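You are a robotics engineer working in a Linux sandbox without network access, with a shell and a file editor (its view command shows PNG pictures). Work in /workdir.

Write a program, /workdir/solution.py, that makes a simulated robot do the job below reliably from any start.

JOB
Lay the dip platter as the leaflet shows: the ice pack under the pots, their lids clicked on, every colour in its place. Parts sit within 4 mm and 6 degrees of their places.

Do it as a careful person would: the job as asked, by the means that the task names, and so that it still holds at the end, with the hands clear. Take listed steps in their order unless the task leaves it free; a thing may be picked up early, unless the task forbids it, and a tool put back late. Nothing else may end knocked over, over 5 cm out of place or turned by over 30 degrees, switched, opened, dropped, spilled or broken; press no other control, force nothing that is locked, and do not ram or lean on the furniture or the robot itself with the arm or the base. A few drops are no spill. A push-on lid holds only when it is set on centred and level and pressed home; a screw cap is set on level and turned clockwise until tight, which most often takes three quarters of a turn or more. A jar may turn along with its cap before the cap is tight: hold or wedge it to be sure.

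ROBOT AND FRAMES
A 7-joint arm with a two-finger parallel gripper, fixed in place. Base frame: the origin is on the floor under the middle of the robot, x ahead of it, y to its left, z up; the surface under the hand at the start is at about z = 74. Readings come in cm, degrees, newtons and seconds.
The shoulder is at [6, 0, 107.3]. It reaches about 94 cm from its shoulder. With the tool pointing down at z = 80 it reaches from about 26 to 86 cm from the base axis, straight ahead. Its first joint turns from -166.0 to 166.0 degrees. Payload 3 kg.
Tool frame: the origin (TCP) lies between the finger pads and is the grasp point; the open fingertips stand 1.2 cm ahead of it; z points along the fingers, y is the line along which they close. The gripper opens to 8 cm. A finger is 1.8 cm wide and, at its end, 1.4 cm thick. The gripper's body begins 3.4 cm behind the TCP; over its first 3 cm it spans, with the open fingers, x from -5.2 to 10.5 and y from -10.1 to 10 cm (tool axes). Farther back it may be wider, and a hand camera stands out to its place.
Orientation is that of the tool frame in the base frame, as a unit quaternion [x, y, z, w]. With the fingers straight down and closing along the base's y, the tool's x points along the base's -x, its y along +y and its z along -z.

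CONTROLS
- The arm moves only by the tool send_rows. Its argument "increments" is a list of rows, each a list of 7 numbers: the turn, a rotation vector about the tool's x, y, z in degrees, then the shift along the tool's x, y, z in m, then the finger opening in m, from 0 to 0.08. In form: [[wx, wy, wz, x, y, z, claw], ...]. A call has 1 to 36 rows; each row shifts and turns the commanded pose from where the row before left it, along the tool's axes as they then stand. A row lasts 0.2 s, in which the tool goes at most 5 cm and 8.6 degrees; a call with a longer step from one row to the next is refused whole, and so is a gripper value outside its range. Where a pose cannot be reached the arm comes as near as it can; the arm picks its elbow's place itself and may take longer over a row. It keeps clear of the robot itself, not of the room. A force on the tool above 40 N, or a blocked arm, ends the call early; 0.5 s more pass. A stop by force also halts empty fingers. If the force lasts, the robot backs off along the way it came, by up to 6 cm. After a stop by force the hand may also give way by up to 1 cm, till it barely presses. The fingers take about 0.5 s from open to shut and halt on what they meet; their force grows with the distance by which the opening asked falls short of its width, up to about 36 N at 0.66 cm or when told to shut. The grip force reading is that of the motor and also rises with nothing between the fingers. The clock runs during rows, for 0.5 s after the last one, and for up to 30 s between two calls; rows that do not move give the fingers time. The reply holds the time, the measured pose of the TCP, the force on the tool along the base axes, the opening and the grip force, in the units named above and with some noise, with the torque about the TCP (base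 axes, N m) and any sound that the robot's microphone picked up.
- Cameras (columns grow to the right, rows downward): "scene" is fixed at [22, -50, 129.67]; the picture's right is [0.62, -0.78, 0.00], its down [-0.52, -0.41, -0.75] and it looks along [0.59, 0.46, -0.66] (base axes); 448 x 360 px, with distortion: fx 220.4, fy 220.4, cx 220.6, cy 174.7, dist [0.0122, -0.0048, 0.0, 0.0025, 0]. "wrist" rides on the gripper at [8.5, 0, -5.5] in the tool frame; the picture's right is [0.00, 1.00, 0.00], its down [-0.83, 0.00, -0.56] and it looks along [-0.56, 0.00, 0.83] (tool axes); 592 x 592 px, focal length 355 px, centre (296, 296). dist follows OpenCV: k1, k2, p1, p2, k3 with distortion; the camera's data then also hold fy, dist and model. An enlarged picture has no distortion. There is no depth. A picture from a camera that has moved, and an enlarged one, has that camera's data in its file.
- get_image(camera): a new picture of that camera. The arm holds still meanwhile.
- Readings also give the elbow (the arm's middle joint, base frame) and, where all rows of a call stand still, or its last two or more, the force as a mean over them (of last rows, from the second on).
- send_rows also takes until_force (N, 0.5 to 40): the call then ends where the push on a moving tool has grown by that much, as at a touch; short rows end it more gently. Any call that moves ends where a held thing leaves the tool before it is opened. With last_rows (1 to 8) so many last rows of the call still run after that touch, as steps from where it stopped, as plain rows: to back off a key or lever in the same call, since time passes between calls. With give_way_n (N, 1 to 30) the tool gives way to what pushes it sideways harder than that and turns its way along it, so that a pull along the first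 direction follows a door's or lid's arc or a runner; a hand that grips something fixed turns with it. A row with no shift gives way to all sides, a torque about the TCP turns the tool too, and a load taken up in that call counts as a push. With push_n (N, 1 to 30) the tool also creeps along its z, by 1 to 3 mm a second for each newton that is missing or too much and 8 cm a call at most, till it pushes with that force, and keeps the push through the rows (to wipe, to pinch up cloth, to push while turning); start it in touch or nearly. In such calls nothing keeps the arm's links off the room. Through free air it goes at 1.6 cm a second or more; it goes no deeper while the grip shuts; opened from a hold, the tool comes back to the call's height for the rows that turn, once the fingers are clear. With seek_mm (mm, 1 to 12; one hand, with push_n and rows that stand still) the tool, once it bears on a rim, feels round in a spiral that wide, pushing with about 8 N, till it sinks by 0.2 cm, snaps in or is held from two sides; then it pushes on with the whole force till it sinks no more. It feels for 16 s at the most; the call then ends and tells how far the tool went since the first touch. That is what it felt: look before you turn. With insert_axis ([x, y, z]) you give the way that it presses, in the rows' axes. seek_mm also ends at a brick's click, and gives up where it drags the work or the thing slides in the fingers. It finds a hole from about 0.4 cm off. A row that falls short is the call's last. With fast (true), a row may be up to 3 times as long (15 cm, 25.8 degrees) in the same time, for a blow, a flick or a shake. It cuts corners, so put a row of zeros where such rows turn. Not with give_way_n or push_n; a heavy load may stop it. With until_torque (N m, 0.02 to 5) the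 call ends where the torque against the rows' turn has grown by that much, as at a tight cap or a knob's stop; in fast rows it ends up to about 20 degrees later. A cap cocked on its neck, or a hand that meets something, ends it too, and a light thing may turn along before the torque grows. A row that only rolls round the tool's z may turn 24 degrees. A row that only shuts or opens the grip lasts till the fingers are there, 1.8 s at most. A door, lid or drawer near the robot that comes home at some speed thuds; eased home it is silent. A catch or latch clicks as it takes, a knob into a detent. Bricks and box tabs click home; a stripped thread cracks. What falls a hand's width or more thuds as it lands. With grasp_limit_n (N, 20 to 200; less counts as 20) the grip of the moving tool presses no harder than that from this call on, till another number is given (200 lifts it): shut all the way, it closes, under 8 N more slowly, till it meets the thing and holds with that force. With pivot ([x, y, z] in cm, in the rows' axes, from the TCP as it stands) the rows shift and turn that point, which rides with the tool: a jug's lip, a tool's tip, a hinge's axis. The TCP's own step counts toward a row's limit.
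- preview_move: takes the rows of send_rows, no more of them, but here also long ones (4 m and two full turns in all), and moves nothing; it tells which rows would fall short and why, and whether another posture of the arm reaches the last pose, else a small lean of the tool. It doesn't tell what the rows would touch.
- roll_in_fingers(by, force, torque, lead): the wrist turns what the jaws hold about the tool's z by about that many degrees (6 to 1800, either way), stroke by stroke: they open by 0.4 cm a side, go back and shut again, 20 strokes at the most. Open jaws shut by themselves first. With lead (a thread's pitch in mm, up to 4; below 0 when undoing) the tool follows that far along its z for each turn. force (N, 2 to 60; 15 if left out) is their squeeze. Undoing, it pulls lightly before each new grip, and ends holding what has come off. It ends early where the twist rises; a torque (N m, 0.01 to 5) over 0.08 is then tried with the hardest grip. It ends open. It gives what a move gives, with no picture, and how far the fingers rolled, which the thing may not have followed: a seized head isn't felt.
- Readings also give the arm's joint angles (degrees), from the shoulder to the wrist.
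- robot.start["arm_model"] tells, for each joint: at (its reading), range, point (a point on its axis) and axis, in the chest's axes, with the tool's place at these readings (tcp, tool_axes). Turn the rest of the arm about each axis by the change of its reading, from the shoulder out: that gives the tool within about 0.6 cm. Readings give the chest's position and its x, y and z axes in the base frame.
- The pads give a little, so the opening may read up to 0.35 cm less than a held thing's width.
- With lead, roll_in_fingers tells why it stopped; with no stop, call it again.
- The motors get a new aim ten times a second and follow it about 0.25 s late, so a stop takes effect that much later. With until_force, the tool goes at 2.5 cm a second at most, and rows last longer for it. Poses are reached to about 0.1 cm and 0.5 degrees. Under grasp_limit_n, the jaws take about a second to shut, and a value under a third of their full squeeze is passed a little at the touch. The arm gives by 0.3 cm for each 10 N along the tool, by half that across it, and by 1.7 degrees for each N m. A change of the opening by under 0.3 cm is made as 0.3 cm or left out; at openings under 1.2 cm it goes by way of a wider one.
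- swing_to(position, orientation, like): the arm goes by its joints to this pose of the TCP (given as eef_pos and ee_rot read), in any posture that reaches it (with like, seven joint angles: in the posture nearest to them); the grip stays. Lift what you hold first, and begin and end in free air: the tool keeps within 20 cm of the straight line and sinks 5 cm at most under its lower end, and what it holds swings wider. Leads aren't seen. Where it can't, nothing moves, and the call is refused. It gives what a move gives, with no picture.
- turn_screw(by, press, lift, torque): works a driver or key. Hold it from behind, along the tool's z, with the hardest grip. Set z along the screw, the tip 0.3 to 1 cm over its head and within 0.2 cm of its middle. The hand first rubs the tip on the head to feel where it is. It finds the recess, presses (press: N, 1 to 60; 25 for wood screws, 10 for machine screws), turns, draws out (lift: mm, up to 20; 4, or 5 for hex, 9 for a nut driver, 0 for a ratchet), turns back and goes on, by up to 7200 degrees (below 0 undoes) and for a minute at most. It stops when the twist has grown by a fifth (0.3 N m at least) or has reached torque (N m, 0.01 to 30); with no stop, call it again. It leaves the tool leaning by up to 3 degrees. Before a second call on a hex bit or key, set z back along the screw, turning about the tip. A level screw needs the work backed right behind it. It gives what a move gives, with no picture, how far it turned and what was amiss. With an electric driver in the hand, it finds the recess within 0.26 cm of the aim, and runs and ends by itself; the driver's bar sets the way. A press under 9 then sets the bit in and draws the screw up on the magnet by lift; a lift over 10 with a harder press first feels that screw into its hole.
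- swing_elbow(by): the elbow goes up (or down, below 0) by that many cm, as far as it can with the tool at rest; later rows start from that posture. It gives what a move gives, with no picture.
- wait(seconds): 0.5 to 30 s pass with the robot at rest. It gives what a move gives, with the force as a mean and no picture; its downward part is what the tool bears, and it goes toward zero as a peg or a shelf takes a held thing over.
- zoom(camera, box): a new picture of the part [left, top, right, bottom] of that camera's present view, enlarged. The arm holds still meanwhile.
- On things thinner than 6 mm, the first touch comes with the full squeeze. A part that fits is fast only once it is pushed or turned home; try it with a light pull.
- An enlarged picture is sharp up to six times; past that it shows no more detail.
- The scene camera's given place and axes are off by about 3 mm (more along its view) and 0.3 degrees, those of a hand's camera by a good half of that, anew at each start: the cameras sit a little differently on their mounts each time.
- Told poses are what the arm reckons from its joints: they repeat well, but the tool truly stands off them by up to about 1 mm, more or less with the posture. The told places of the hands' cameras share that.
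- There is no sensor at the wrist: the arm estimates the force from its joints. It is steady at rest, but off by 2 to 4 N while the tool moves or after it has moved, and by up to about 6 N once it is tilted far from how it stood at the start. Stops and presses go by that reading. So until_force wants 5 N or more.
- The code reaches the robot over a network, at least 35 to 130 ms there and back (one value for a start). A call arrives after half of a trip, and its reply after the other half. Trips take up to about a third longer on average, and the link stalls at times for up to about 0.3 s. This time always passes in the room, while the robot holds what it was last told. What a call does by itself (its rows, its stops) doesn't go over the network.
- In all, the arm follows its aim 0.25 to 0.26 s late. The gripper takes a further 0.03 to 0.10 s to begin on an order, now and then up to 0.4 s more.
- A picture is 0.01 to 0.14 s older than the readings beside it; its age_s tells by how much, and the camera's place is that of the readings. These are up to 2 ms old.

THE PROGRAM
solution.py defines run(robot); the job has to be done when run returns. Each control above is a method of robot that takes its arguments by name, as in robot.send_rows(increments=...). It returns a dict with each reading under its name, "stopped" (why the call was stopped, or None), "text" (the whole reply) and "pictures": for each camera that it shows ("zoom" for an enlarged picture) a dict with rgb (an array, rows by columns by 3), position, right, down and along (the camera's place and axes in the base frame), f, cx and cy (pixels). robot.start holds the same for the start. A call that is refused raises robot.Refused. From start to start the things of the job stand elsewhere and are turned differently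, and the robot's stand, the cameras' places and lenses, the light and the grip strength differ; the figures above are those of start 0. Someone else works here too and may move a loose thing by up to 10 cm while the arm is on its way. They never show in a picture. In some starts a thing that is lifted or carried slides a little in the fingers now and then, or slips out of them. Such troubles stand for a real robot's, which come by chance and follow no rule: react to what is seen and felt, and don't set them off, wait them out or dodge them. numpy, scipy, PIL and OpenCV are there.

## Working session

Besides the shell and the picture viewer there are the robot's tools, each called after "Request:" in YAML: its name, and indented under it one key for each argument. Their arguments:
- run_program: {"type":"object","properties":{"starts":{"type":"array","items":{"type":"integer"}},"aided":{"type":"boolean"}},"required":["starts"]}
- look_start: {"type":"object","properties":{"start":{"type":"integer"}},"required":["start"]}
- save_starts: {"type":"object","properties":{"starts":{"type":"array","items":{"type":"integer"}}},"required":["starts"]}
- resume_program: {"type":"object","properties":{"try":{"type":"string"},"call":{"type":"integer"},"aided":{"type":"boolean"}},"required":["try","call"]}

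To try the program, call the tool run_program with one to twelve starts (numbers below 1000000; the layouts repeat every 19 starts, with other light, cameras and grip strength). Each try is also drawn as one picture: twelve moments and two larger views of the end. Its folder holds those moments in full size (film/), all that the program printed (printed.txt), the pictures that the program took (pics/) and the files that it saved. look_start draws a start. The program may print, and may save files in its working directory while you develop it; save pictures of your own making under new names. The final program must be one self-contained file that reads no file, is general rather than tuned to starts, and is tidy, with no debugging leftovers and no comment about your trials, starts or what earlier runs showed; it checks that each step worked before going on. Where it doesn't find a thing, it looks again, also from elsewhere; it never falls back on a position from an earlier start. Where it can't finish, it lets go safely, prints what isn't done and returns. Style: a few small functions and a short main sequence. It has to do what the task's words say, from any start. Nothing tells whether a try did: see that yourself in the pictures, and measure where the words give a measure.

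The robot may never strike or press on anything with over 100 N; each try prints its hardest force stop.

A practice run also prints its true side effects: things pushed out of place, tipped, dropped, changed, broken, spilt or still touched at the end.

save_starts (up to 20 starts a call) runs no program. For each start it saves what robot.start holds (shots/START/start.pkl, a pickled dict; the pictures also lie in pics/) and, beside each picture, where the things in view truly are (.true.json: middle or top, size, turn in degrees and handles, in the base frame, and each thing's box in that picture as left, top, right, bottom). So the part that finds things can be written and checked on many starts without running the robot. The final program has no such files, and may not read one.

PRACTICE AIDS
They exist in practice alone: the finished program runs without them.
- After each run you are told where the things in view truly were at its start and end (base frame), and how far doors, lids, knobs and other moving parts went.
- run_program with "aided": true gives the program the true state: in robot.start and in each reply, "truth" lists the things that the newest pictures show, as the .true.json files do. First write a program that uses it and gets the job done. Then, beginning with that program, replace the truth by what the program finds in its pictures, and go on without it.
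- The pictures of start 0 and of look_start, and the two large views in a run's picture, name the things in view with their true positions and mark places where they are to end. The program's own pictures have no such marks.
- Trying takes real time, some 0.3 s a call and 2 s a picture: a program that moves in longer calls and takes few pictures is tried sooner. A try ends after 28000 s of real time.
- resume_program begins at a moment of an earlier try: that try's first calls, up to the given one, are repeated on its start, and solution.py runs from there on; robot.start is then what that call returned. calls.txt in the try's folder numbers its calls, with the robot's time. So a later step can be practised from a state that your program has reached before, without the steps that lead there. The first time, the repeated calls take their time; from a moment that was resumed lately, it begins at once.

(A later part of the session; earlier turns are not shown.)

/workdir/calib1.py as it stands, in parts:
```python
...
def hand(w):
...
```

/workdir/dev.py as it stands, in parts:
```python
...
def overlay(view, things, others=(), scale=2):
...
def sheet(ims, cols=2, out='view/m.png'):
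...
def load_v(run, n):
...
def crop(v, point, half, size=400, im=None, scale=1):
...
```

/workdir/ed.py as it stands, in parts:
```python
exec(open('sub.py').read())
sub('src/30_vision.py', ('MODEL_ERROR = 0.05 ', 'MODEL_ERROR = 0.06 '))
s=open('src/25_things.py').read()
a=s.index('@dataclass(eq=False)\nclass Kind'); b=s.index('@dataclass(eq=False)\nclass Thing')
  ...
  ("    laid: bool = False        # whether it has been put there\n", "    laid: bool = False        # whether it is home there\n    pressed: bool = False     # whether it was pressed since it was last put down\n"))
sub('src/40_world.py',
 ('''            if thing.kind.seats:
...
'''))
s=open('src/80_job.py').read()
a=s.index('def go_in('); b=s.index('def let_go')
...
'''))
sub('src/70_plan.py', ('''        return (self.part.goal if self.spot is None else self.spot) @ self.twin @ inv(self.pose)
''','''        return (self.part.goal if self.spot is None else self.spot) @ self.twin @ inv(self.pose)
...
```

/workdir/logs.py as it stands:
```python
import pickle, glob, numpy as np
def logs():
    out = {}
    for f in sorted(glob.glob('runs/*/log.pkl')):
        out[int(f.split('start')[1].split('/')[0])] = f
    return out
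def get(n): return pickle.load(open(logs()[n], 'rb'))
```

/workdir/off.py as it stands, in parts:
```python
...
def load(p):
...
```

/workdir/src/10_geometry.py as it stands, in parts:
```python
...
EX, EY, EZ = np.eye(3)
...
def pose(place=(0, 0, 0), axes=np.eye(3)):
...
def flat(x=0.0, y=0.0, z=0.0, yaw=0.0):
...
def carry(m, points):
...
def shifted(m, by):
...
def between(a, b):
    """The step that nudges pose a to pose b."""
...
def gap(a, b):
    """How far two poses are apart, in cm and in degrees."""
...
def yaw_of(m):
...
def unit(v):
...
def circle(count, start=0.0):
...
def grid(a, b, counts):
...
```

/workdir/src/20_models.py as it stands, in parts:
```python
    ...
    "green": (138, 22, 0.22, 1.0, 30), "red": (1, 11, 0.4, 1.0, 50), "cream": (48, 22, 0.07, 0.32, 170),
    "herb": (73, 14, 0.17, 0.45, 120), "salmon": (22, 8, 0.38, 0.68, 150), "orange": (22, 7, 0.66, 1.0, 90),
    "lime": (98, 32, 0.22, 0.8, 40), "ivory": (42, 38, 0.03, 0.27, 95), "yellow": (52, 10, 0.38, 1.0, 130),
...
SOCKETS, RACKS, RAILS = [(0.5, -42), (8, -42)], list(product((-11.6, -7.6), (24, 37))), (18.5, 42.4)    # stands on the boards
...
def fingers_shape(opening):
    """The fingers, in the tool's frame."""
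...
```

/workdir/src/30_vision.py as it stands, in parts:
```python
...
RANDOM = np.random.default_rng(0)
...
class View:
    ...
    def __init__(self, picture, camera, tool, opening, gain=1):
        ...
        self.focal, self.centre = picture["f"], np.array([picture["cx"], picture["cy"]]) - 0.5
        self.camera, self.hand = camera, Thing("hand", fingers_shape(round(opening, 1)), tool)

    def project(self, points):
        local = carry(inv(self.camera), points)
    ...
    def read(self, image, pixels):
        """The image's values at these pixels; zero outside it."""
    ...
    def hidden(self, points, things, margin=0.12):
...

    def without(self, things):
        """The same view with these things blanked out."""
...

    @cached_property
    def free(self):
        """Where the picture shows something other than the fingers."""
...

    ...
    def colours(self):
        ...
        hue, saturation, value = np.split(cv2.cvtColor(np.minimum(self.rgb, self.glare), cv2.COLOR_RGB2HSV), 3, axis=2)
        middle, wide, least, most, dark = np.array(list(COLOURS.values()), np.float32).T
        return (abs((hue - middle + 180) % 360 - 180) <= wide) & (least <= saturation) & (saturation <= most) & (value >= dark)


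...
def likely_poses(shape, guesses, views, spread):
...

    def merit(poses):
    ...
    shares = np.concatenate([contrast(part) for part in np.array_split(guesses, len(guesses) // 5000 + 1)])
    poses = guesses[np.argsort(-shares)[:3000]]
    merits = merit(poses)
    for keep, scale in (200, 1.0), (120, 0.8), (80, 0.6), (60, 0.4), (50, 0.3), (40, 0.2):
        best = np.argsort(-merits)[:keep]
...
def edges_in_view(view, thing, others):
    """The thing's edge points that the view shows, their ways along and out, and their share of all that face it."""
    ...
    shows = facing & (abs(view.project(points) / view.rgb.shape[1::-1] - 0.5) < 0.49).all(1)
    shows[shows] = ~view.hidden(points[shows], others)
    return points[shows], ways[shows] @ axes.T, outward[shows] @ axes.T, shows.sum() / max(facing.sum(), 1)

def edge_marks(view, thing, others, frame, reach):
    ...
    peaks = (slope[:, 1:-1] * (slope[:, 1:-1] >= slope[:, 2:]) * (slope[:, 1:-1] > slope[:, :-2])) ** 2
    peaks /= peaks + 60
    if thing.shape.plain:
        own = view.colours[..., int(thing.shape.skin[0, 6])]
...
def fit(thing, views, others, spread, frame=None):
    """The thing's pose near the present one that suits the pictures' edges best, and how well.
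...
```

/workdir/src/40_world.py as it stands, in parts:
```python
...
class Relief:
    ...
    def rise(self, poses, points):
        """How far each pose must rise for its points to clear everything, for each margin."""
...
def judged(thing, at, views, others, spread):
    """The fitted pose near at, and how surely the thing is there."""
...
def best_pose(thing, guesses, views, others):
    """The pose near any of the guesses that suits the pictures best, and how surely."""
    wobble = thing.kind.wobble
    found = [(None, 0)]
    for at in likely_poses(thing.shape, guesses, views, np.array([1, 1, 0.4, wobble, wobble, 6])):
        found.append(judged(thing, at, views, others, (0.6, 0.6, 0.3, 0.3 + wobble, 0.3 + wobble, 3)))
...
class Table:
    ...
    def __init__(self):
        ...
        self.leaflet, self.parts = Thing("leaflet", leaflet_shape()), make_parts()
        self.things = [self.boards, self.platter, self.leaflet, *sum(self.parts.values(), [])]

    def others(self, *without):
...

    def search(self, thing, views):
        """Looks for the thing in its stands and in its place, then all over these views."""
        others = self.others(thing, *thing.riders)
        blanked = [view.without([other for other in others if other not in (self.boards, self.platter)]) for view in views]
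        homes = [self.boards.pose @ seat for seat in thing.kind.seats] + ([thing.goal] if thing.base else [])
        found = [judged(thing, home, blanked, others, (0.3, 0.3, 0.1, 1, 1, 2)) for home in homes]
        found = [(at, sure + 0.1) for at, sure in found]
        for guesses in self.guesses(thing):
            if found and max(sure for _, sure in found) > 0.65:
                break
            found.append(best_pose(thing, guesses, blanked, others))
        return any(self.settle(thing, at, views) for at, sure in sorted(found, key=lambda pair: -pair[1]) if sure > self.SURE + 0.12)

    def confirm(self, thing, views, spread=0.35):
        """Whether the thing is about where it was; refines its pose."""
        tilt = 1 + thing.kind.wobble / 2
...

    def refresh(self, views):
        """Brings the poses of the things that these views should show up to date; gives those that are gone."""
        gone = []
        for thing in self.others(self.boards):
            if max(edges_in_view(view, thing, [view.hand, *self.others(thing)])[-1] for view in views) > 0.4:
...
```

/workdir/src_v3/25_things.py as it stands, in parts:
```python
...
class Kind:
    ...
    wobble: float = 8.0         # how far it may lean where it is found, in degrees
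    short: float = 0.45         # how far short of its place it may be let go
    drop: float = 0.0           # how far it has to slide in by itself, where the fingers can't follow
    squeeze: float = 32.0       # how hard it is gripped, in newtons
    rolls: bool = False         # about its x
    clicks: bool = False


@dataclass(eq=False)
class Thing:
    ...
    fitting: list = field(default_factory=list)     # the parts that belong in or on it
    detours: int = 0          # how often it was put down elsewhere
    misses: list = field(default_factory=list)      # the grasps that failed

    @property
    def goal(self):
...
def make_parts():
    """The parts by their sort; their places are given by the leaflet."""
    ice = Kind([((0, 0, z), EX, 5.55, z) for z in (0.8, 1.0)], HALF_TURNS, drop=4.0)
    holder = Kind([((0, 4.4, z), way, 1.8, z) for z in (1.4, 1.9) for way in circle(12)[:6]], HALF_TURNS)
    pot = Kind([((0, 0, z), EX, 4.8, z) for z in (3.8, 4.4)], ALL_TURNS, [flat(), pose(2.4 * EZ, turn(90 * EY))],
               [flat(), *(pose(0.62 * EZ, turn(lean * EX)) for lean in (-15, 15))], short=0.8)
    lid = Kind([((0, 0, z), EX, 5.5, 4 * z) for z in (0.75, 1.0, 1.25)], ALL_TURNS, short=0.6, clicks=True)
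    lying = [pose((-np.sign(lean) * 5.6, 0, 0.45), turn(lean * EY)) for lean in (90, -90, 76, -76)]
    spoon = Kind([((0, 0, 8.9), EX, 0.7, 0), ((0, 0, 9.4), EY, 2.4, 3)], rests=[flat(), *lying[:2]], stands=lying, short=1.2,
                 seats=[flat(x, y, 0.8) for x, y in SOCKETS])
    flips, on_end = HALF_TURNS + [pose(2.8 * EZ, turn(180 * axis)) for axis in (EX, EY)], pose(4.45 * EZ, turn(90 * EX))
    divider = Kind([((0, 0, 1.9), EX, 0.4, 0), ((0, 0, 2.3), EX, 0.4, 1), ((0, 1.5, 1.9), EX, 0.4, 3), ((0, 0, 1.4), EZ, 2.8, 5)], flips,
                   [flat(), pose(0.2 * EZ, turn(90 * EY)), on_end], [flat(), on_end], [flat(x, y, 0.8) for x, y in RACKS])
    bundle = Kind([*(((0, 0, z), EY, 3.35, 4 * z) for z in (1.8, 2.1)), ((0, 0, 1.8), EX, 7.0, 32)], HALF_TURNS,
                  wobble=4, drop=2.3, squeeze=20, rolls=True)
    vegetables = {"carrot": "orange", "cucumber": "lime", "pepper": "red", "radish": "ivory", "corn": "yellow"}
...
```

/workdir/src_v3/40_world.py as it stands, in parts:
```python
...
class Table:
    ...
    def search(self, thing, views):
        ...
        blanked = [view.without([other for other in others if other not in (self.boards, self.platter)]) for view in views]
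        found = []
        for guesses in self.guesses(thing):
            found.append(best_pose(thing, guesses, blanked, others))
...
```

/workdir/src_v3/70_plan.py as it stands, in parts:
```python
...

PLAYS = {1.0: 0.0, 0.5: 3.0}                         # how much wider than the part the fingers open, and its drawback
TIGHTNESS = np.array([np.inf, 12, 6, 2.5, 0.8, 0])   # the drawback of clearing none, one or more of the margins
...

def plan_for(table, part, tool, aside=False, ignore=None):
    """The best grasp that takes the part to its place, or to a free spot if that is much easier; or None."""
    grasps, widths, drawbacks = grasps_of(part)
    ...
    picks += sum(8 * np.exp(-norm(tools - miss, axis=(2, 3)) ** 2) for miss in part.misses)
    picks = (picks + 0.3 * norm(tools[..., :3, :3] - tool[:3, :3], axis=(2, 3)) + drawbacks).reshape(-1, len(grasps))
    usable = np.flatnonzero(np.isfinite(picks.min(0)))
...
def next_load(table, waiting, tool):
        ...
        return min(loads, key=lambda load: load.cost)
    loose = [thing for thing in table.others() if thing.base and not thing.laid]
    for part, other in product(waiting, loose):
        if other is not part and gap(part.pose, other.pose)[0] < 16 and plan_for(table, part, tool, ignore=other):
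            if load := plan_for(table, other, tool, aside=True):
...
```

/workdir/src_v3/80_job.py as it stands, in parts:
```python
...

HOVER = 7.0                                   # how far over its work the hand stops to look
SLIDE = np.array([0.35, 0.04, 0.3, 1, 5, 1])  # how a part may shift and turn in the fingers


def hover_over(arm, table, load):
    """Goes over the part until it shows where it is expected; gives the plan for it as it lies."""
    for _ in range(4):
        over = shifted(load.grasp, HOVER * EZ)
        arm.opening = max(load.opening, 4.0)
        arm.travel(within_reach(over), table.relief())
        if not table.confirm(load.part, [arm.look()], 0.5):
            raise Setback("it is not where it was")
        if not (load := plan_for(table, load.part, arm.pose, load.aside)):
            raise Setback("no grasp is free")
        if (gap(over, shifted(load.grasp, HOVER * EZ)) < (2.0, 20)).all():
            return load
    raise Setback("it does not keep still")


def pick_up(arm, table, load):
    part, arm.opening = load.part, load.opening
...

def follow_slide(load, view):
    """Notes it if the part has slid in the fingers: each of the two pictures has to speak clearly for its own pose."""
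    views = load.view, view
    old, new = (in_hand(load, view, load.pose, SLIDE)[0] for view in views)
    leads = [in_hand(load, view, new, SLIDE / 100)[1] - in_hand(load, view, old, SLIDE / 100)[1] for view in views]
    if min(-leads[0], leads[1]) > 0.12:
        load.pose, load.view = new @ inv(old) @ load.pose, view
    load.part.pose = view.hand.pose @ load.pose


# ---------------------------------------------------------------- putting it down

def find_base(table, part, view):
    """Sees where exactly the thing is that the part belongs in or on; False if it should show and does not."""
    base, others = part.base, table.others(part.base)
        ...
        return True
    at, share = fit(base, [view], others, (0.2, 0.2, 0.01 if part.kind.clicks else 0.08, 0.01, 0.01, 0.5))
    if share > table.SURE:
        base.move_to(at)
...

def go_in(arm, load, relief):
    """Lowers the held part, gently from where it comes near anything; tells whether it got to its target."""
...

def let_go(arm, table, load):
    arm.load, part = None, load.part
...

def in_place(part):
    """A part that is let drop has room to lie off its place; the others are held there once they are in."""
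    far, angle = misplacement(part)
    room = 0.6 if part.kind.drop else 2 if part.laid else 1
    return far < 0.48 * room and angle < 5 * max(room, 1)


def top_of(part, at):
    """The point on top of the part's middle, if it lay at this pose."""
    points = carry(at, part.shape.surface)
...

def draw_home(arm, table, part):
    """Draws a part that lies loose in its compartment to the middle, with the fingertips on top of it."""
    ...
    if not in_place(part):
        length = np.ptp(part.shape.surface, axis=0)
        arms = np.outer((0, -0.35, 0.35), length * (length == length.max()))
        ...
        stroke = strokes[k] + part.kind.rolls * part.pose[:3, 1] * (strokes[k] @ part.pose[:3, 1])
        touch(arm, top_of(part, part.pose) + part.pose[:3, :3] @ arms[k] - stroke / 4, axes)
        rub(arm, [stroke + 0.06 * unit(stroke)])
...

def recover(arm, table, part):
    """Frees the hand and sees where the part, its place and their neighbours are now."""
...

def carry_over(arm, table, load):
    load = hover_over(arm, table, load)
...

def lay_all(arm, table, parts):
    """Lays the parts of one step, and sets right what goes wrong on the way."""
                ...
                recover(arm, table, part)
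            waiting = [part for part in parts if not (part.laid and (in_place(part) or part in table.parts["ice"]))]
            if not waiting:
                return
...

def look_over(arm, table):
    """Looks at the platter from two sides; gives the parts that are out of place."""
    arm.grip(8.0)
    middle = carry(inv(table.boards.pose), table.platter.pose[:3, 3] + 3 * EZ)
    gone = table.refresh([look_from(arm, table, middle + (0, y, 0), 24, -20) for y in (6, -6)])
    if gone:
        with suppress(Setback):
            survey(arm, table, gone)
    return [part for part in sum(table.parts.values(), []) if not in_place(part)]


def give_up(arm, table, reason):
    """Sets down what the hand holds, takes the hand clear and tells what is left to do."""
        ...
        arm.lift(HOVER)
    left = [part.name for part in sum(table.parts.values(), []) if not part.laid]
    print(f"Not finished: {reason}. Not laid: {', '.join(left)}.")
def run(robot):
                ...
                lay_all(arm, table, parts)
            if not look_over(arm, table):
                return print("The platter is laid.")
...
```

```bash
cd /workdir && grep -h -B6 "slipped" runs/0*/log.txt | grep -E "send_rows|plan|lower|!! p" | cut -c1-190; awk '$1>=85 && $1<=89' runs/021_start48/log.txt | cut -c1-170 | head -20; grep -n "" runs/021_start48/calls.txt | sed -n '508,520p' | cut -c1-160
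```

```text
 82 c535 t823   lower (3.0, 0.4) left 0.06 F [-0.9 -1.   0.7]
 83 c540 t828     send_rows stopped in row 3: the held thing left the tool; th None F [0.0, -0.3, 0.3] w 0.0 [ -9.16 -19.52   8.77]
 83 c540 t828   !! put_down it slipped out of the fingers
 81 c512 t807 plan pepper bundle  pick [ 0. -0. -0.] put [0. 0. 0.] open 3.9
 82 c516 t814 plan radish bundle  pick [-0. -0. -0.] put [0. 0. 0.] open 3.9
 82 c520 t820   lower (3.0, 0.4) left -0.02 F [ 1.4 -0.6  2.1]
 83 c524 t824     send_rows stopped in row 4: the held thing left the tool; th None F [1.2, -0.4, 0.3] w 2.24 [ -9.34 -19.37   5.29]
 83 c524 t824   !! pick_up it slipped out of the fingers
  8 c31 t78 plan ice pack  pick [135.   0.   0.] put [135.   0.   0.] open 6.0
  9 c35 t86 plan ice pack  pick [135.  -0.  -0.] put [135.   0.   0.] open 6.0
  9 c39 t92   lower (3.0, 0.4) left 0.02 F [-0.8  0.2  0. ]
 10 c44 t98     send_rows stopped in row 3: the held thing left the tool; th None F [0.6, 0.3, -1.7] w 2.86 [-1.33 30.36  8.2 ]
 10 c44 t98   !! put_down it slipped out of the fingers
 81 c485 t878     send_rows None snap F [-1.6, -2.7, 18.6] w 0.91 [5.37 8.67 9.58]
 81 c486 t880 plan spoon  pick [-45.  -5.  -5.] put [-45.  -5.  -5.] open 1.7
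 82 c490 t888 plan spoon  pick [-45.  -5.  -5.] put [-45.  -5.  -5.] open 1.7
 82 c493 t894   lower (3.0, 0.4) left 0.02 F [-1.7 -1.3  0.4]
 83 c499 t902     send_rows stopped in row 12: the held thing left the tool; t None F [-0.4, -1.0, 0.3] w 0.0 [  3.41 -11.99  20.36]
 83 c499 t902   !! put_down it slipped out of the fingers
 85 c511 t920 search spoon True [0.25, 0.64, 0.46, 0.55, 0.4, 0.67, 0.67, 0.61] [  2.37 -19.19   1.25] ERR [-0.16 -0.23 -0.04] yaw -0.4 tilt 90/90
 85 c511 t920 confirm platter True [0.7, 0.67, 0.64] [ 0.02 -0.   -0.02] ERR [-0.08 -0.21 -0.11] yaw 0.0 tilt 0/0 
 85 c511 t920 confirm leaflet True [0.83, 0.75] [14.94 -0.79  0.11]  
 85 c511 t920 confirm pot holder True [0.9, 0.9, 0.89] [ 5.19 -0.1   3.98] ERR [-0.14 -0.17 -0.11] yaw -0.1 tilt 0/0 off 0.20 0.1
 85 c511 t920 confirm lid True [0.7, 0.69, 0.64] [ 4.94 -9.02  7.01]  off 0.14 0.0
 85 c511 t920 confirm lid True [0.71, 0.72, 0.56] [ 5.35 -0.01  6.76]  off 0.42 1.2
 85 c511 t920 confirm spoon True [0.64, 0.62, 0.6] [  2.32 -19.21   1.25] ERR [-0.21 -0.25 -0.04] yaw -0.3 tilt 90/90 
 85 c511 t920 confirm pepper bundle True [0.73, 0.74, 0.71, 0.71] [ -9.26 -25.11   0.8 ] ERR [-0.06 -0.27 -0.16] yaw 0.1 tilt 0/0 
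 85 c511 t920 confirm radish bundle True [0.8, 0.8, 0.78, 0.79] [ -9.27 -19.56   0.77] ERR [-0.06 -0.24 -0.19] yaw 0.1 tilt 0/0 
 86 c515 t929 confirm platter True [0.83, 0.84, 0.83] [ 0. -0.  0.] ERR [-0.09 -0.21 -0.08] yaw 0.1 tilt 0/0 
 86 c515 t929 confirm pot holder True [0.88, 0.88, 0.88] [ 5.22 -0.12  4.  ] ERR [-0.11 -0.19 -0.08] yaw -0.1 tilt 0/0 off 0.25 0.1
 86 c515 t929 confirm lid True [0.64, 0.62, 0.67] [ 5.01 -8.79  7.04]  off 0.26 0.0
 86 c515 t929 confirm lid True [0.77, 0.76, 0.76] [ 5.16 -0.06  7.05]  off 0.34 0.0
 86 c515 t929 confirm lid True [0.75, 0.77, 0.76] [5.09 8.49 7.05]  off 0.20 0.0
 86 c515 t929 confirm spoon False [0.32] [  2.32 -19.21   1.25] ERR [-0.21 -0.25 -0.04] yaw -0.3 tilt 90/90 
 86 c515 t929 search spoon True [0.34, 0.0, 0.38, 0.0, 0.46, 0.33, 0.27, 0.33] [5.02 4.77 2.6 ] (true far [68.5 45.4 75.2])
 86 c515 t929 confirm radish bundle True [0.77, 0.77, 0.76, 0.77] [ -9.33 -20.28   0.8 ] ERR [-0.11 -0.96 -0.16] yaw -0.1 tilt 0/0 
 86 c515 t929 plan spoon  pick [135.  -0.  -0.] put [135.   0.   0.] open 1.7
 87 c519 t941 confirm spoon False [0.22] [5.02 4.77 2.6 ] (true far [68.5 45.4 75.2]) off 0.53 0.0
 87 c519 t941   !! hover_over it is not where it was
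508:508 917.5 s send_rows
509:509 918.5 s send_rows
510:510 919.5 s wait
511:511 919.6 s get_image
512:512 925.5 s send_rows
513:513 928.0 s send_rows
514:514 929.1 s wait
515:515 929.2 s get_image
516:516 935.1 s send_rows
517:517 939.7 s send_rows
518:518 940.8 s wait
519:519 940.9 s get_image
520:520 942.3 s send_rows
```

```bash
cd /workdir && export OMP_NUM_THREADS=1 && cat > t_h.py <<'E'
exec(open('dev.py').read())
ims=[]
_,tb2,_=load_v('021_start44',17); corn=[t for t in tb2.things if 'corn' in t.name][0]
for n in (7,11,15):
    v,tb,d=load_v('021_start44',n)
    P=carry(corn.pose,corn.shape.skin[:,:3]); px=v.project(P)
    c=v.read(np.minimum(v.rgb,v.glare),px); print(n,d['gain'],v.read(v.rgb/d['gain'],px)[:4].round()); print(cv2.cvtColor(c[None],cv2.COLOR_RGB2HSV)[0].T.round(2))
    c=v.read(np.minimum(v.rgb,v.glare),px+(60,0)); print('  table',cv2.cvtColor(c[None],cv2.COLOR_RGB2HSV)[0].mean(0).round(2))
    ims.append(crop(v,P.mean(0),100,400))
for n in (90,91,92):
    v,tb,d=load_v('021_start41',n); t=[t for t in tb.things if 'carrot' in t.name][0]; t.pose=t.goal
    ims.append(crop(v,carry(t.pose,(0,0,1.7)),100,400,overlay(v,[t],tb.others(t)),2))
sheet(ims,3)
E
python3 t_h.py
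```

```text
7 [0.87 0.85 0.81] [[255. 255. 188.]
 [255. 255. 201.]
 [255. 254. 181.]
 [254. 251. 163.]]
[[ 60.    60.    60.    60.    60.    60.    60.    60.    60.    60.    60.    60.  ]
 [  0.26   0.21   0.29   0.36   0.33   0.37   0.35   0.35   0.33   0.24   0.16   0.16]
 [205.48 205.48 205.48 205.48 205.48 205.48 205.48 205.48 205.48 205.48 205.48 205.48]]
  table [ 42.43   0.28 205.48]
11 [0.87 0.85 0.81] [[255. 255. 208.]
 [255. 255. 202.]
 [254. 254. 192.]
 [254. 254. 191.]]
[[ 60.    60.    60.    60.    60.    60.    60.    60.    60.    60.    60.    60.  ]
 [  0.19   0.21   0.25   0.25   0.25   0.22   0.38   0.36   0.33   0.27   0.2    0.14]
 [205.48 205.48 205.48 205.48 205.48 205.48 205.48 205.48 205.48 205.48 205.48 205.48]]
  table [ 47.55   0.25 204.93]
15 [0.87 0.85 0.81] [[255. 254. 173.]
 [255. 255. 178.]
 [254. 250. 153.]
 [252. 247. 145.]]
[[ 60.    60.    60.    60.    60.    60.    60.    60.    60.    60.    60.    60.  ]
 [  0.32   0.3    0.4    0.43   0.41   0.37   0.3    0.28   0.26   0.2    0.15   0.1 ]
 [205.48 205.48 205.48 205.48 205.48 205.48 205.48 205.48 205.48 205.48 205.48 205.48]]
  table [ 34.32   0.35 201.88]
```

View /workdir/view/m.png

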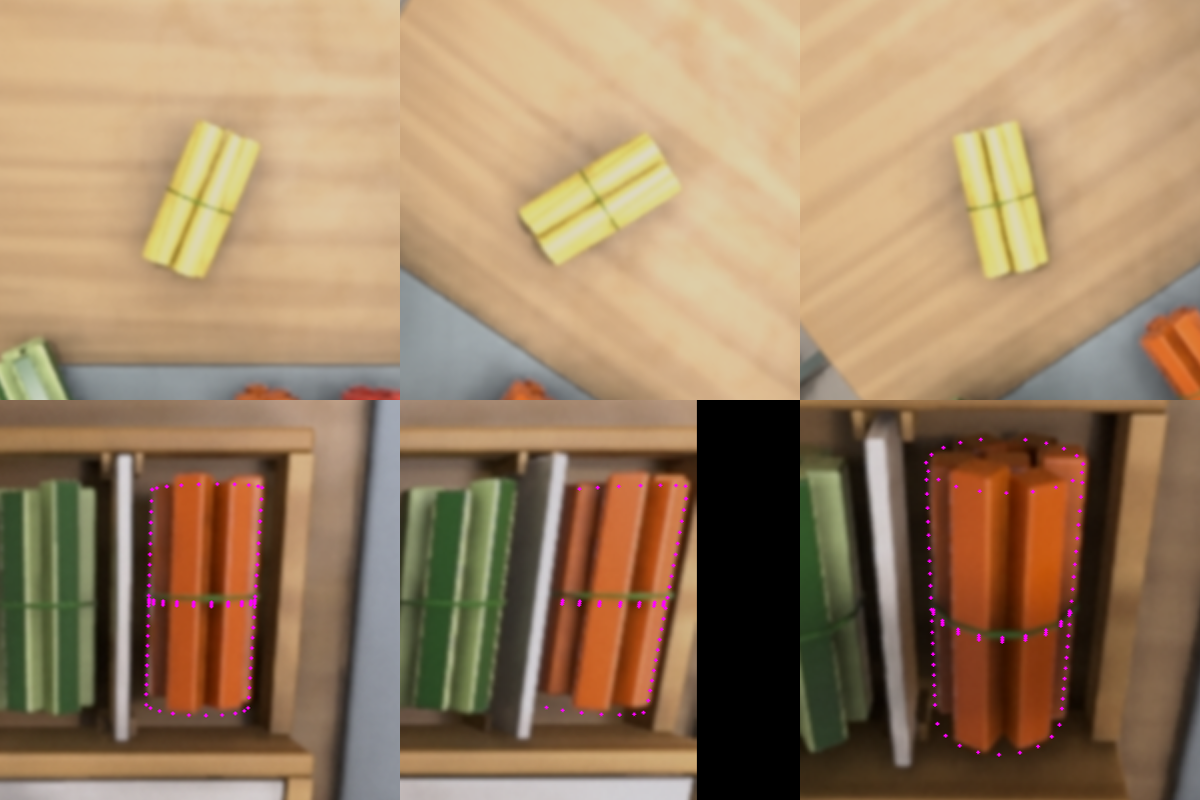

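```bash
cd /workdir && export OMP_NUM_THREADS=1 && cat > t_h.py <<'E'
exec(open('dev.py').read())
for run,n in (('021_start41',90),('021_start41',92),('021_start39',103),('021_start44',118),('021_start48',152),('020_start40',88),('020_start46',95)):
    try: v,tb,d=load_v(run,n)
    except Exception as e: print(e); continue
    t=[t for t in tb.things if 'carrot' in t.name][0]
    P=np.array([carry(t.pose,grid((-3,y,z),(3,y,z),(9,1,1))) for y,z in ((-2.1,0),(-1.5,2),(-1.25,2.2),(-.6,3.2),(.6,3.2),(1.25,2.2),(1.5,2),(2.1,0))])
    h=cv2.cvtColor(v.read(np.minimum(v.rgb,v.glare),v.project(P)),cv2.COLOR_RGB2HSV); h=np.median(h,1)
    print(run,n,' | '.join('%.0f %.2f %.0f'%tuple(x) for x in h))
E
python3 t_h.py
```

```text
021_start41 90 29 0.40 53 | 17 0.67 92 | 18 0.78 84 | 20 0.81 184 | 21 0.76 205 | 20 0.73 201 | 17 0.51 190 | 17 0.53 173
021_start41 92 26 0.31 106 | 31 0.62 29 | 30 0.61 29 | 17 0.67 112 | 21 0.99 71 | 21 0.88 170 | 22 0.89 172 | 22 0.83 176
021_start39 103 30 0.53 54 | 18 0.68 95 | 18 0.77 72 | 20 0.84 178 | 21 0.79 203 | 21 0.79 204 | 18 0.53 195 | 18 0.52 185
021_start44 118 30 0.20 87 | 18 0.63 128 | 18 0.66 123 | 21 0.84 193 | 20 0.80 198 | 20 0.78 193 | 18 0.56 180 | 18 0.55 164
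021_start48 152 27 0.37 53 | 18 0.69 101 | 18 0.74 94 | 20 0.83 174 | 19 0.80 190 | 19 0.80 188 | 17 0.62 164 | 17 0.60 153
020_start40 88 29 0.44 116 | 29 0.44 116 | 29 0.44 116 | 29 0.44 116 | 29 0.44 116 | 29 0.44 116 | 29 0.44 116 | 29 0.44 116
020_start46 95 34 0.27 72 | 21 0.70 161 | 20 0.70 172 | 23 0.66 215 | 23 0.55 219 | 22 0.65 211 | 23 0.55 219 | 23 0.64 190
```

```bash
cd /workdir && export OMP_NUM_THREADS=1 && python3 - <<'E'
exec(open('sub.py').read())
sub('src/20_models.py',('"orange": (22, 7, 0.66, 1.0, 90)','"orange": (20, 6, 0.5, 1.0, 65)'))
s=open('src/30_vision.py').read()
a=s.index('    def without(self'); b=s.index('    @cached_property\n    def free')
s=s[:a]+'''    def without(self, known, covered):
        """The same view with the edges of the known things blanked out, and the covered ones wholly."""
        fresh = np.ones(self.free.shape, np.uint8)
        for thing in known:
            points, ways, _, _ = edges_in_view(self, thing, [])
            cv2.polylines(fresh, self.project(points[:, None] + 0.5 * np.stack([ways, -ways], 1)).round().astype(np.int32), False, 0, 4)
        free = self.free.astype(np.uint8)
        for thing in covered:
            points = carry(thing.pose, thing.shape.surface[::7])
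            points = points[carry(inv(self.camera), points)[:, 2] > 2]
            if len(points):
                cv2.fillConvexPoly(free, cv2.convexHull(self.project(points).astype(np.int32)), 0)
        view = copy(self)
        view.free, view.fresh, view.grain, view.colours = free > 0, fresh > 0, self.grain * fresh, self.colours
        return view

'''+s[b:]
open('src/30_vision.py','w').write(s)
sub('src/30_vision.py',
('''        self.camera, self.hand = camera, Thing("hand", fingers_shape(round(opening, 1)), tool)
''','''        self.camera, self.hand = camera, Thing("hand", fingers_shape(round(opening, 1)), tool)
        self.fresh = np.ones(self.rgb.shape[:2], bool)      # where edges are not accounted for
'''),
('''        middle, wide, least''','''        saturation += 0.25 * (saturation > 0.15) * (np.median(self.rgb, 2, keepdims=True) > self.glare)      # glare washes colours out
        middle, wide, least'''),
('''    peaks /= peaks + 60
''','''    peaks *= view.read(view.fresh, strip[:, 3:-3]) / (peaks + 60)
'''),
('''    shows[shows] = ~view.hidden(points[shows], others)
''','''    shows[shows] = ~view.hidden(points[shows], others) & view.read(view.fresh, view.project(points[shows]))
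'''),
('''    poses = guesses[np.argsort(-shares)[:3000]]
    merits = merit(poses)
''','''    poses = guesses[np.argsort(-shares)[:min(12000, 1500 + (shares > 0.6 * shares.max()).sum())]]
    merits = np.concatenate([merit(part) for part in np.array_split(poses, 4)])
'''))
s=open('src/40_world.py').read()
a=s.index('    def search(self'); b=s.index('    def confirm(self')
s=s[:a]+'''    def search(self, thing, views):
        """Looks for the thing in its stands and in its place, then all over these views."""
        def rank(find):
            return find[1] - 0.12 * sum(gap(find[0], doubt)[0] < 2 for doubt in thing.doubts)

        others = self.others(thing, *thing.riders)
        blanked = [view.without(others, [other for other in others if other is self.leaflet or other.name == thing.name]) for view in views]
        homes = [self.boards.pose @ seat for seat in thing.kind.seats] + ([thing.goal, thing.pose] if thing.base else [])
        found = [(at, sure + 0.05) for at, sure in (judged(thing, home, blanked, others, (0.3, 0.3, 0.1, 1, 1, 2)) for home in homes)]
        for guesses in self.guesses(thing):
            if max(map(rank, found), default=0) < 0.62:
                found.append(best_pose(thing, guesses, blanked, others))
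        return any(self.settle(thing, at, views) for at, sure in sorted(found, key=rank, reverse=True) if sure > self.SURE + 0.1)

'''+s[b:]
open('src/40_world.py','w').write(s)
sub('src/40_world.py',('    found = [(None, 0)]\n','    found = []\n'),
('''    def refresh(self, views):
        """Brings the poses of the things that these views should show up to date; gives those that are gone."""
        gone = []
        for thing in self.others(self.boards):''','''    def refresh(self, views, but=None):
        """Brings the poses of the things that these views should show up to date; gives those that are gone."""
        gone = []
        for thing in self.others(self.boards, but):'''))
sub('src/25_things.py',
('''    misses: list = field(default_factory=list)      # the grasps that failed
''','''    misses: list = field(default_factory=list)      # the grasps that failed
    doubts: list = field(default_factory=list)      # where it was thought to be when something went wrong
'''))
E
(python3 t_all.py 19 20 21 22 23 24 25 26 27 28 > /tmp/a1.txt 2>&1 &) ; timeout 570 python3 t_all.py 29 30 31 32 33 34 35 36 37 > /tmp/a2.txt 2>&1; cat /tmp/a1.txt /tmp/a2.txt
```

```text
0 48s 79 72 82 79 61 62 59 83 80 80 71 61 87 84 82 84 67 60 69 69 68 []
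1 48s 82 74 87 85 69 69 68 81 78 80 77 64 84 87 84 83 71 60 73 74 69 []
2 51s 82 74 84 82 65 70 71 83 80 81 77 65 86 81 78 78 71 66 72 73 72 []
3 50s 76 74 71 72 68 73 67 78 79 77 74 69 84 83 70 65 75 64 75 73 76 []
4 53s 81 72 86 81 62 62 65 86 82 86 71 59 82 86 83 78 72 64 73 72 73 []
5 51s 80 71 84 81 65 66 56 85 84 80 69 69 82 79 78 78 67 57 68 74 67 []
6 48s 88 62 88 90 74 78 70 86 84 84 81 66 88 87 85 85 74 75 71 77 75 ['leaflet 1.25/99.00 [0.67, 0.64, 0.62, 0.58]']
7 49s 86 71 85 87 70 74 66 85 85 84 80 78 89 90 89 89 69 65 73 75 68 ['divider 0.61/13.10 [0.89, 0.89, 0.9, 0.9, 0.9, 0.89, 0.89]']
8 48s 82 67 87 88 70 69 69 85 80 86 74 63 88 86 87 83 71 65 74 70 74 ['red pot 0.73/0.70 [0.67, 0.66, 0.67, 0.64, 0.69, 0.56]']
10 51s 82 68 84 77 61 65 56 83 79 83 71 66 87 84 83 81 72 62 74 65 67 []
11 49s 85 76 88 88 67 69 65 90 87 87 73 70 90 88 85 80 67 64 75 76 74 []
12 49s 87 74 85 87 73 74 69 84 83 87 77 69 92 89 89 87 73 70 75 80 72 []
13 50s 87 78 88 88 72 76 77 83 87 86 80 78 84 83 88 87 71 68 73 77 82 []
14 50s 84 72 88 85 68 71 69 85 83 85 76 72 90 88 87 85 74 60 73 80 70 []
15 52s 85 70 88 86 60 68 70 85 85 83 73 71 90 89 85 83 72 69 71 76 75 []
16 49s 85 75 86 87 64 68 59 87 86 85 78 69 87 84 81 82 70 60 67 79 73 []
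17 53s 81 68 87 77 61 61 57 85 80 82 67 66 86 82 83 82 68 62 72 71 67 []
18 52s 84 72 82 86 61 69 71 85 83 82 74 73 87 85 85 82 72 64 70 78 69 []
```

```bash
cd /workdir && export OMP_NUM_THREADS=1 && python3 - <<'E'
exec(open('sub.py').read())
sub('src/25_things.py',
('''    short: float = 0.45         # how far short of its place it may be let go
''','''    short: float = 0.45         # how far short of its place it may be let go
    room: float = None          # how far off its place it may lie, if that place does not hold it
'''),
('''    clicks: bool = False
''','''    clicks: bool = False
    feels: bool = False         # whether it can feel its way in, like a round peg
'''),
('''    detours: int = 0          # how often it was put down elsewhere
''','''    detours: int = 0          # how often it was put down elsewhere
    nudges: int = 0           # how often it was drawn towards its place
'''),
('HALF_TURNS, drop=4.0)','HALF_TURNS, room=0.29, drop=4.0)'),
('for lean in (-15, 15))], short=0.8)','for lean in (-15, 15))], short=1.0, feels=True)'),
('''    spoon = Kind([((0, 0, 8.9), EX, 0.7, 0), ((0, 0, 9.4), EY, 2.4, 3)], rests=[flat(), *lying[:2]], stands=lying, short=1.2,
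                 seats=[flat(x, y, 0.8) for x, y in SOCKETS])''',
'''    spoon = Kind([((0, 0, 8.9), EX, 0.7, 0), ((0, 0, 9.4), EY, 2.4, 3), *(((0, 0, z), EY, 0.88, 8) for z in (3.5, 6.5))],
                 rests=[flat(), *lying[:2]], stands=lying, seats=[flat(x, y, 0.8) for x, y in SOCKETS], short=2.0, feels=True)'''),
('[flat(x, y, 0.8) for x, y in RACKS])','[flat(x, y, 0.8) for x, y in RACKS],\n                   short=0.9, room=0.36)'),
('''((0, 0, 1.8), EX, 7.0, 32)], HALF_TURNS,
                  wobble=4, drop=2.3,''','''((0, 0, 1.8), EX, 7.0, 32), ((0, 0, 3.5), EY, 2.3, 36)],
                  HALF_TURNS, wobble=4, room=0.29, drop=2.3,'''))
sub('src/70_plan.py',
('PLAYS = {1.0: 0.0, 0.5: 3.0}                         #','PLAYS = {1.0: 0.0, 0.5: 3.0, 0.25: 12.0}             #'),
('''def plan_for(table, part, tool, aside=False, ignore=None):
    """The best grasp that takes the part to its place, or to a free spot if that is much easier; or None."""''',
'''def plan_for(table, part, tool, aside=False, ignore=None, inertia=0.3):
    """The best grasp that takes the part to its place, or to a free spot if that is much easier; or None.
    inertia is the drawback of turning the tool."""'''),
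('picks + 0.3 * norm(tools','picks + inertia * norm(tools'))
s=open('src/80_job.py').read()
def cut(s,a,b,new):
    i=s.index(a); j=s.index(b,i); return s[:i]+new+s[j:]
s=cut(s,'HOVER = 7.0','def pick_up','''HOVER = 7.0                                       # how far over its work the hand stops to look
SEATING = np.array([0.1, 0.04, 0.1, 1, 1, 1])     # how far off the plan a part may sit in the fingers


def hover_over(arm, table, load):
    """Goes over the part until it shows where it is expected; gives the plan for it as it lies."""
    for inertia in 1, 4, 16, 64:
        over = shifted(load.grasp, HOVER * EZ)
        arm.opening = max(load.opening, 4.0)
        arm.travel(within_reach(over), table.relief())
        if not table.confirm(load.part, [arm.look()], 0.5):
            raise Setback("it is not where it was")
        if not (load := plan_for(table, load.part, arm.pose, load.aside, inertia=inertia)):
            raise Setback("no grasp is free")
        if (gap(over, shifted(load.grasp, HOVER * EZ)) < (2.0, 20)).all():
            return load
    raise Setback("it does not keep still")


''')
s=cut(s,'def follow_slide','# ---------------------------------------------------------------- putting','''def follow_slide(load, view):
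    """Notes it if the part has slid down in the fingers: each of the two pictures has to speak for its own pose."""
    def share(view, at):
        return in_hand(load, view, at, SEATING / 10)[1]

    old, down = in_hand(load, load.view, load.pose, SEATING)[0], unit(-view.hand.pose[2, :3] * (1, 0, 1))
    ways = [down] if down[2] > 0.97 else [down, EZ]
    new = max((shifted(old, far * way) for way in ways for far in np.arange(0.15, 1.5, 0.05)), key=lambda at: share(view, at))
    if min(share(load.view, old) - share(load.view, new), share(view, new) - share(view, old)) > 0.08:
        load.pose, load.view = new @ inv(old) @ load.pose, view
    load.part.pose = view.hand.pose @ load.pose


''')
s=s.replace('''    at, share = fit(base, [view], others, (0.2, 0.2, 0.01 if part.kind.clicks else 0.08, 0.01, 0.01, 0.5))
''','''    spread = (0.2, 0.2, 0.01, 0.01, 0.01, 0.5) if part.kind.clicks else (0.45, 0.45, 0.08, 0.01, 0.01, 1.2)
    at, share = fit(base, [view], others, spread)
''')
s=cut(s,'def go_in','def let_go','''def go_in(arm, load, relief, aside):
    """Lowers the held part, gently from where it comes near anything; tells how far short it stopped."""
    part, tool = load.part, load.lowest(relief)
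    if part.kind.clicks and load.spot is None:
        hook_on(arm, part, shifted(tool, aside))
        return arm.lower(max(arm.pose[2, 3] - tool[2, 3], 0) + 0.1, 0.2)
    early = max(relief.rise((tool @ load.pose)[None], part.shape.surface[::3])[0, 3], 0.8) + 0.7
    arm.move_exactly(shifted(tool, aside + early * EZ))
    left = arm.lower(early + 0.1 * np.allclose(tool, load.target))
    if left > part.kind.short and part.kind.feels and load.spot is None:
        left -= arm.feel_in()
    return left


def likely_miss(load, relief, left):
    """A guess at the way in which the held part is off, from how far short it was stopped."""
    at = load.lowest(relief) @ load.pose
    ways = circle(8, yaw_of(at))
    rises = relief.rise(np.array([shifted(at, 0.4 * way) for way in ways]), load.part.shape.surface)[:, 0]
    return ways[np.argmin(abs(rises - left) + RANDOM.uniform(0, 0.4, len(ways)))]


def put_down(arm, table, load):
    """Brings the part into its place or onto its spot, and lets go once it is in."""
    relief, aside = table.relief(load.part), np.zeros(3)
    for _ in range(4):
        tool = load.lowest(relief)
        height = max(relief.rise((tool @ load.pose)[None], load.part.shape.surface[::3])[0, 2], 1) + 4.5
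        arm.travel(within_reach(shifted(tool, height * EZ)), relief)
        view = arm.look()
        follow_slide(load, view)
        if load.spot is None and not find_base(table, load.part, view):
            raise Setback("its place has moved")
        relief = table.relief(load.part)
        if (left := go_in(arm, load, relief, aside)) < load.part.kind.short:
            return let_go(arm, table, load)
        aside = -0.2 * likely_miss(load, relief, left)
        arm.lift(3)
    raise Setback("it does not go in")


''')
s=cut(s,'def in_place','def top_of','''def in_place(part):
    """A loose part has to lie close to its place; the others are held there once they are in."""
    far, angle = misplacement(part)
    if part.kind.room:
        return far < part.kind.room + 0.025 * part.nudges and angle < 5
    return far < 0.48 * (1 + part.laid) and angle < 5 * (1 + part.laid)


''')
s=cut(s,'def draw_home','        length = ','''def inspect(arm, table, part):
    """Takes a close look at a part that is about in its place; tells whether it is."""
    hover_tips(arm, table, part)
    check(arm, table, part)
    return in_place(part)


def draw_home(arm, table, part):
    """Draws a part that lies loose in its compartment to the middle, with the fingertips on top of it."""
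    if not inspect(arm, table, part):
        part.nudges += 1
''')
s=s.replace('''arms[k] - stroke / 4, axes)''','''arms[k] - stroke / 4, arm.aim[:3, :3])''')
s=cut(s,'def recover','def carry_over','''def find_again(arm, table, part):
    """Looks for the part from two sides, else all over the table, and then once more from near; gives the views."""
    part.doubts.append(part.pose)
    views = [look_at(arm, table, part, 27, heading) for heading in (-40, 40)]
    if not (table.search(part, views) or table.confirm(part, views)):
        survey(arm, table, [part])
    views.append(look_at(arm, table, part, 20, 0))
    if not (table.confirm(part, views[-1:]) and table.confirm(part, views)):
        part.doubts.append(part.pose)
        survey(arm, table, [part], views[-1:])
    return views


def find_gone(arm, table, things):
    if things:
        with suppress(Setback):
            survey(arm, table, things)


def recover(arm, table, part):
    """Frees the hand and sees where the part, its place and their neighbours are now."""
    if arm.load:
        put_aside(arm, table, arm.load)
    arm.grip(min(arm.width + 0.4, 8.0))
    arm.lift(HOVER)
    arm.opening = 8.0
    views = find_again(arm, table, part)
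    find_gone(arm, table, table.refresh(views + [look_from(arm, table, (0, 0, 2), 30, -12)], part))


''')
s=cut(s,'def look_over','def give_up','''def look_over(arm, table):
    """Looks at the platter from two sides, and closely at what seems out of place; tells whether all is in place."""
    arm.grip(8.0)
    middle = carry(inv(table.boards.pose), table.platter.pose[:3, 3] + 3 * EZ)
    find_gone(arm, table, table.refresh([look_from(arm, table, middle + (0, y, 0), 24, -20) for y in (6, -6)]))
    with suppress(Setback):
        return all(is_done(table, part) or misplacement(part)[0] < 2 and inspect(arm, table, part) for part in table.loose)
    return False


''')
s=s.replace('''            waiting = [part for part in parts if not (part.laid and (in_place(part) or part in table.parts["ice"]))]
''','''            waiting = [part for part in parts if not is_done(table, part)]
''').replace('def lay_all(','''def is_done(table, part):
    """The ice pack is out of sight and out of reach once the holder is on."""
    return part.laid and (in_place(part) or part in table.parts["ice"] and table.parts["holder"][0].laid)


def lay_all(''').replace('''[part.name for part in sum(table.parts.values(), []) if not part.laid]''','''[part.name for part in table.loose if not is_done(table, part)]''').replace('if not look_over(arm, table):','if look_over(arm, table):')
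open('src/80_job.py','w').write(s)
sub('src/40_world.py',('''        self.things = [self.boards, self.platter, self.leaflet, *sum(self.parts.values(), [])]
''','''        self.loose = sum(self.parts.values(), [])
        self.things = [self.boards, self.platter, self.leaflet, *self.loose]
'''))
sub('src/70_plan.py',('''    loose = [thing for thing in table.others() if thing.base and not thing.laid]
    for part, other in product(waiting, loose):
        if other is not part and gap''','''    for part, other in product(waiting, table.loose):
        if other is not part and not other.laid and gap'''))
E
cat > t_h.py <<'E'
exec(open('dev.py').read())
import re
# offline: slides and base fits on stored pictures
for run in sys.argv[1:]:
    L=open(f'runs/{run}/log.txt').read().split('\n'); out=[]; worst=[]
    for l in L:
        if 'inhand' in l:
            n=int(l.split()[0]); v0,_,d0=load_v(run,n-1)
            if d0['load']: continue
            v,tb,d=load_v(run,n); k,at,_=d['load']; part=tb.things[k]; ld=Load(part,at,1,1,flat(),view=v0)
            t0=time.time(); follow_slide(ld,v)
            if ld.view is v: out.append('%d %s %s'%(n,part.name,between(at,ld.pose)[:3]))
            b=part.base; o=tb.others(b)
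            if not part.kind.clicks and edges_in_view(v,b,[v.hand,*o])[-1]>0.15:
                a1,s1=fit(b,[v],o,(0.2,0.2,.08,.01,.01,.5)); a2,s2=fit(b,[v],o,(0.45,0.45,.08,.01,.01,1.2))
                if gap(a1,a2)[0]>0.06: worst.append('%d %s %.2f %.2f/%.2f'%(n,b.name,gap(a1,a2)[0],s1,s2))
    print(run,out,'\n   base',worst,'%.1fs'%(time.time()-t0),flush=True)
E
(python3 t_h.py 021_start39 021_start41 020_start40 > /tmp/a1.txt 2>&1 &); timeout 500 python3 t_h.py 021_start44 021_start48 020_start46; cat /tmp/a1.txt
```

```text
021_start44 [] 
   base [] 0.6s
021_start48 ['126 corn bundle [ 0.   -0.    0.55]', '134 cucumber bundle [0.   0.   0.35]'] 
   base [] 0.6s
020_start46 ['61 divider [-0.   0.   0.5]', '77 radish bundle [-0.    0.    0.25]'] 
   base [] 0.6s
021_start39 [] 
   base ['75 platter 0.75 0.67/0.84', '85 platter 0.75 0.63/0.86'] 0.6s
021_start41 [] 
   base [] 0.6s
020_start40 [] 
   base [] 0.6s
```

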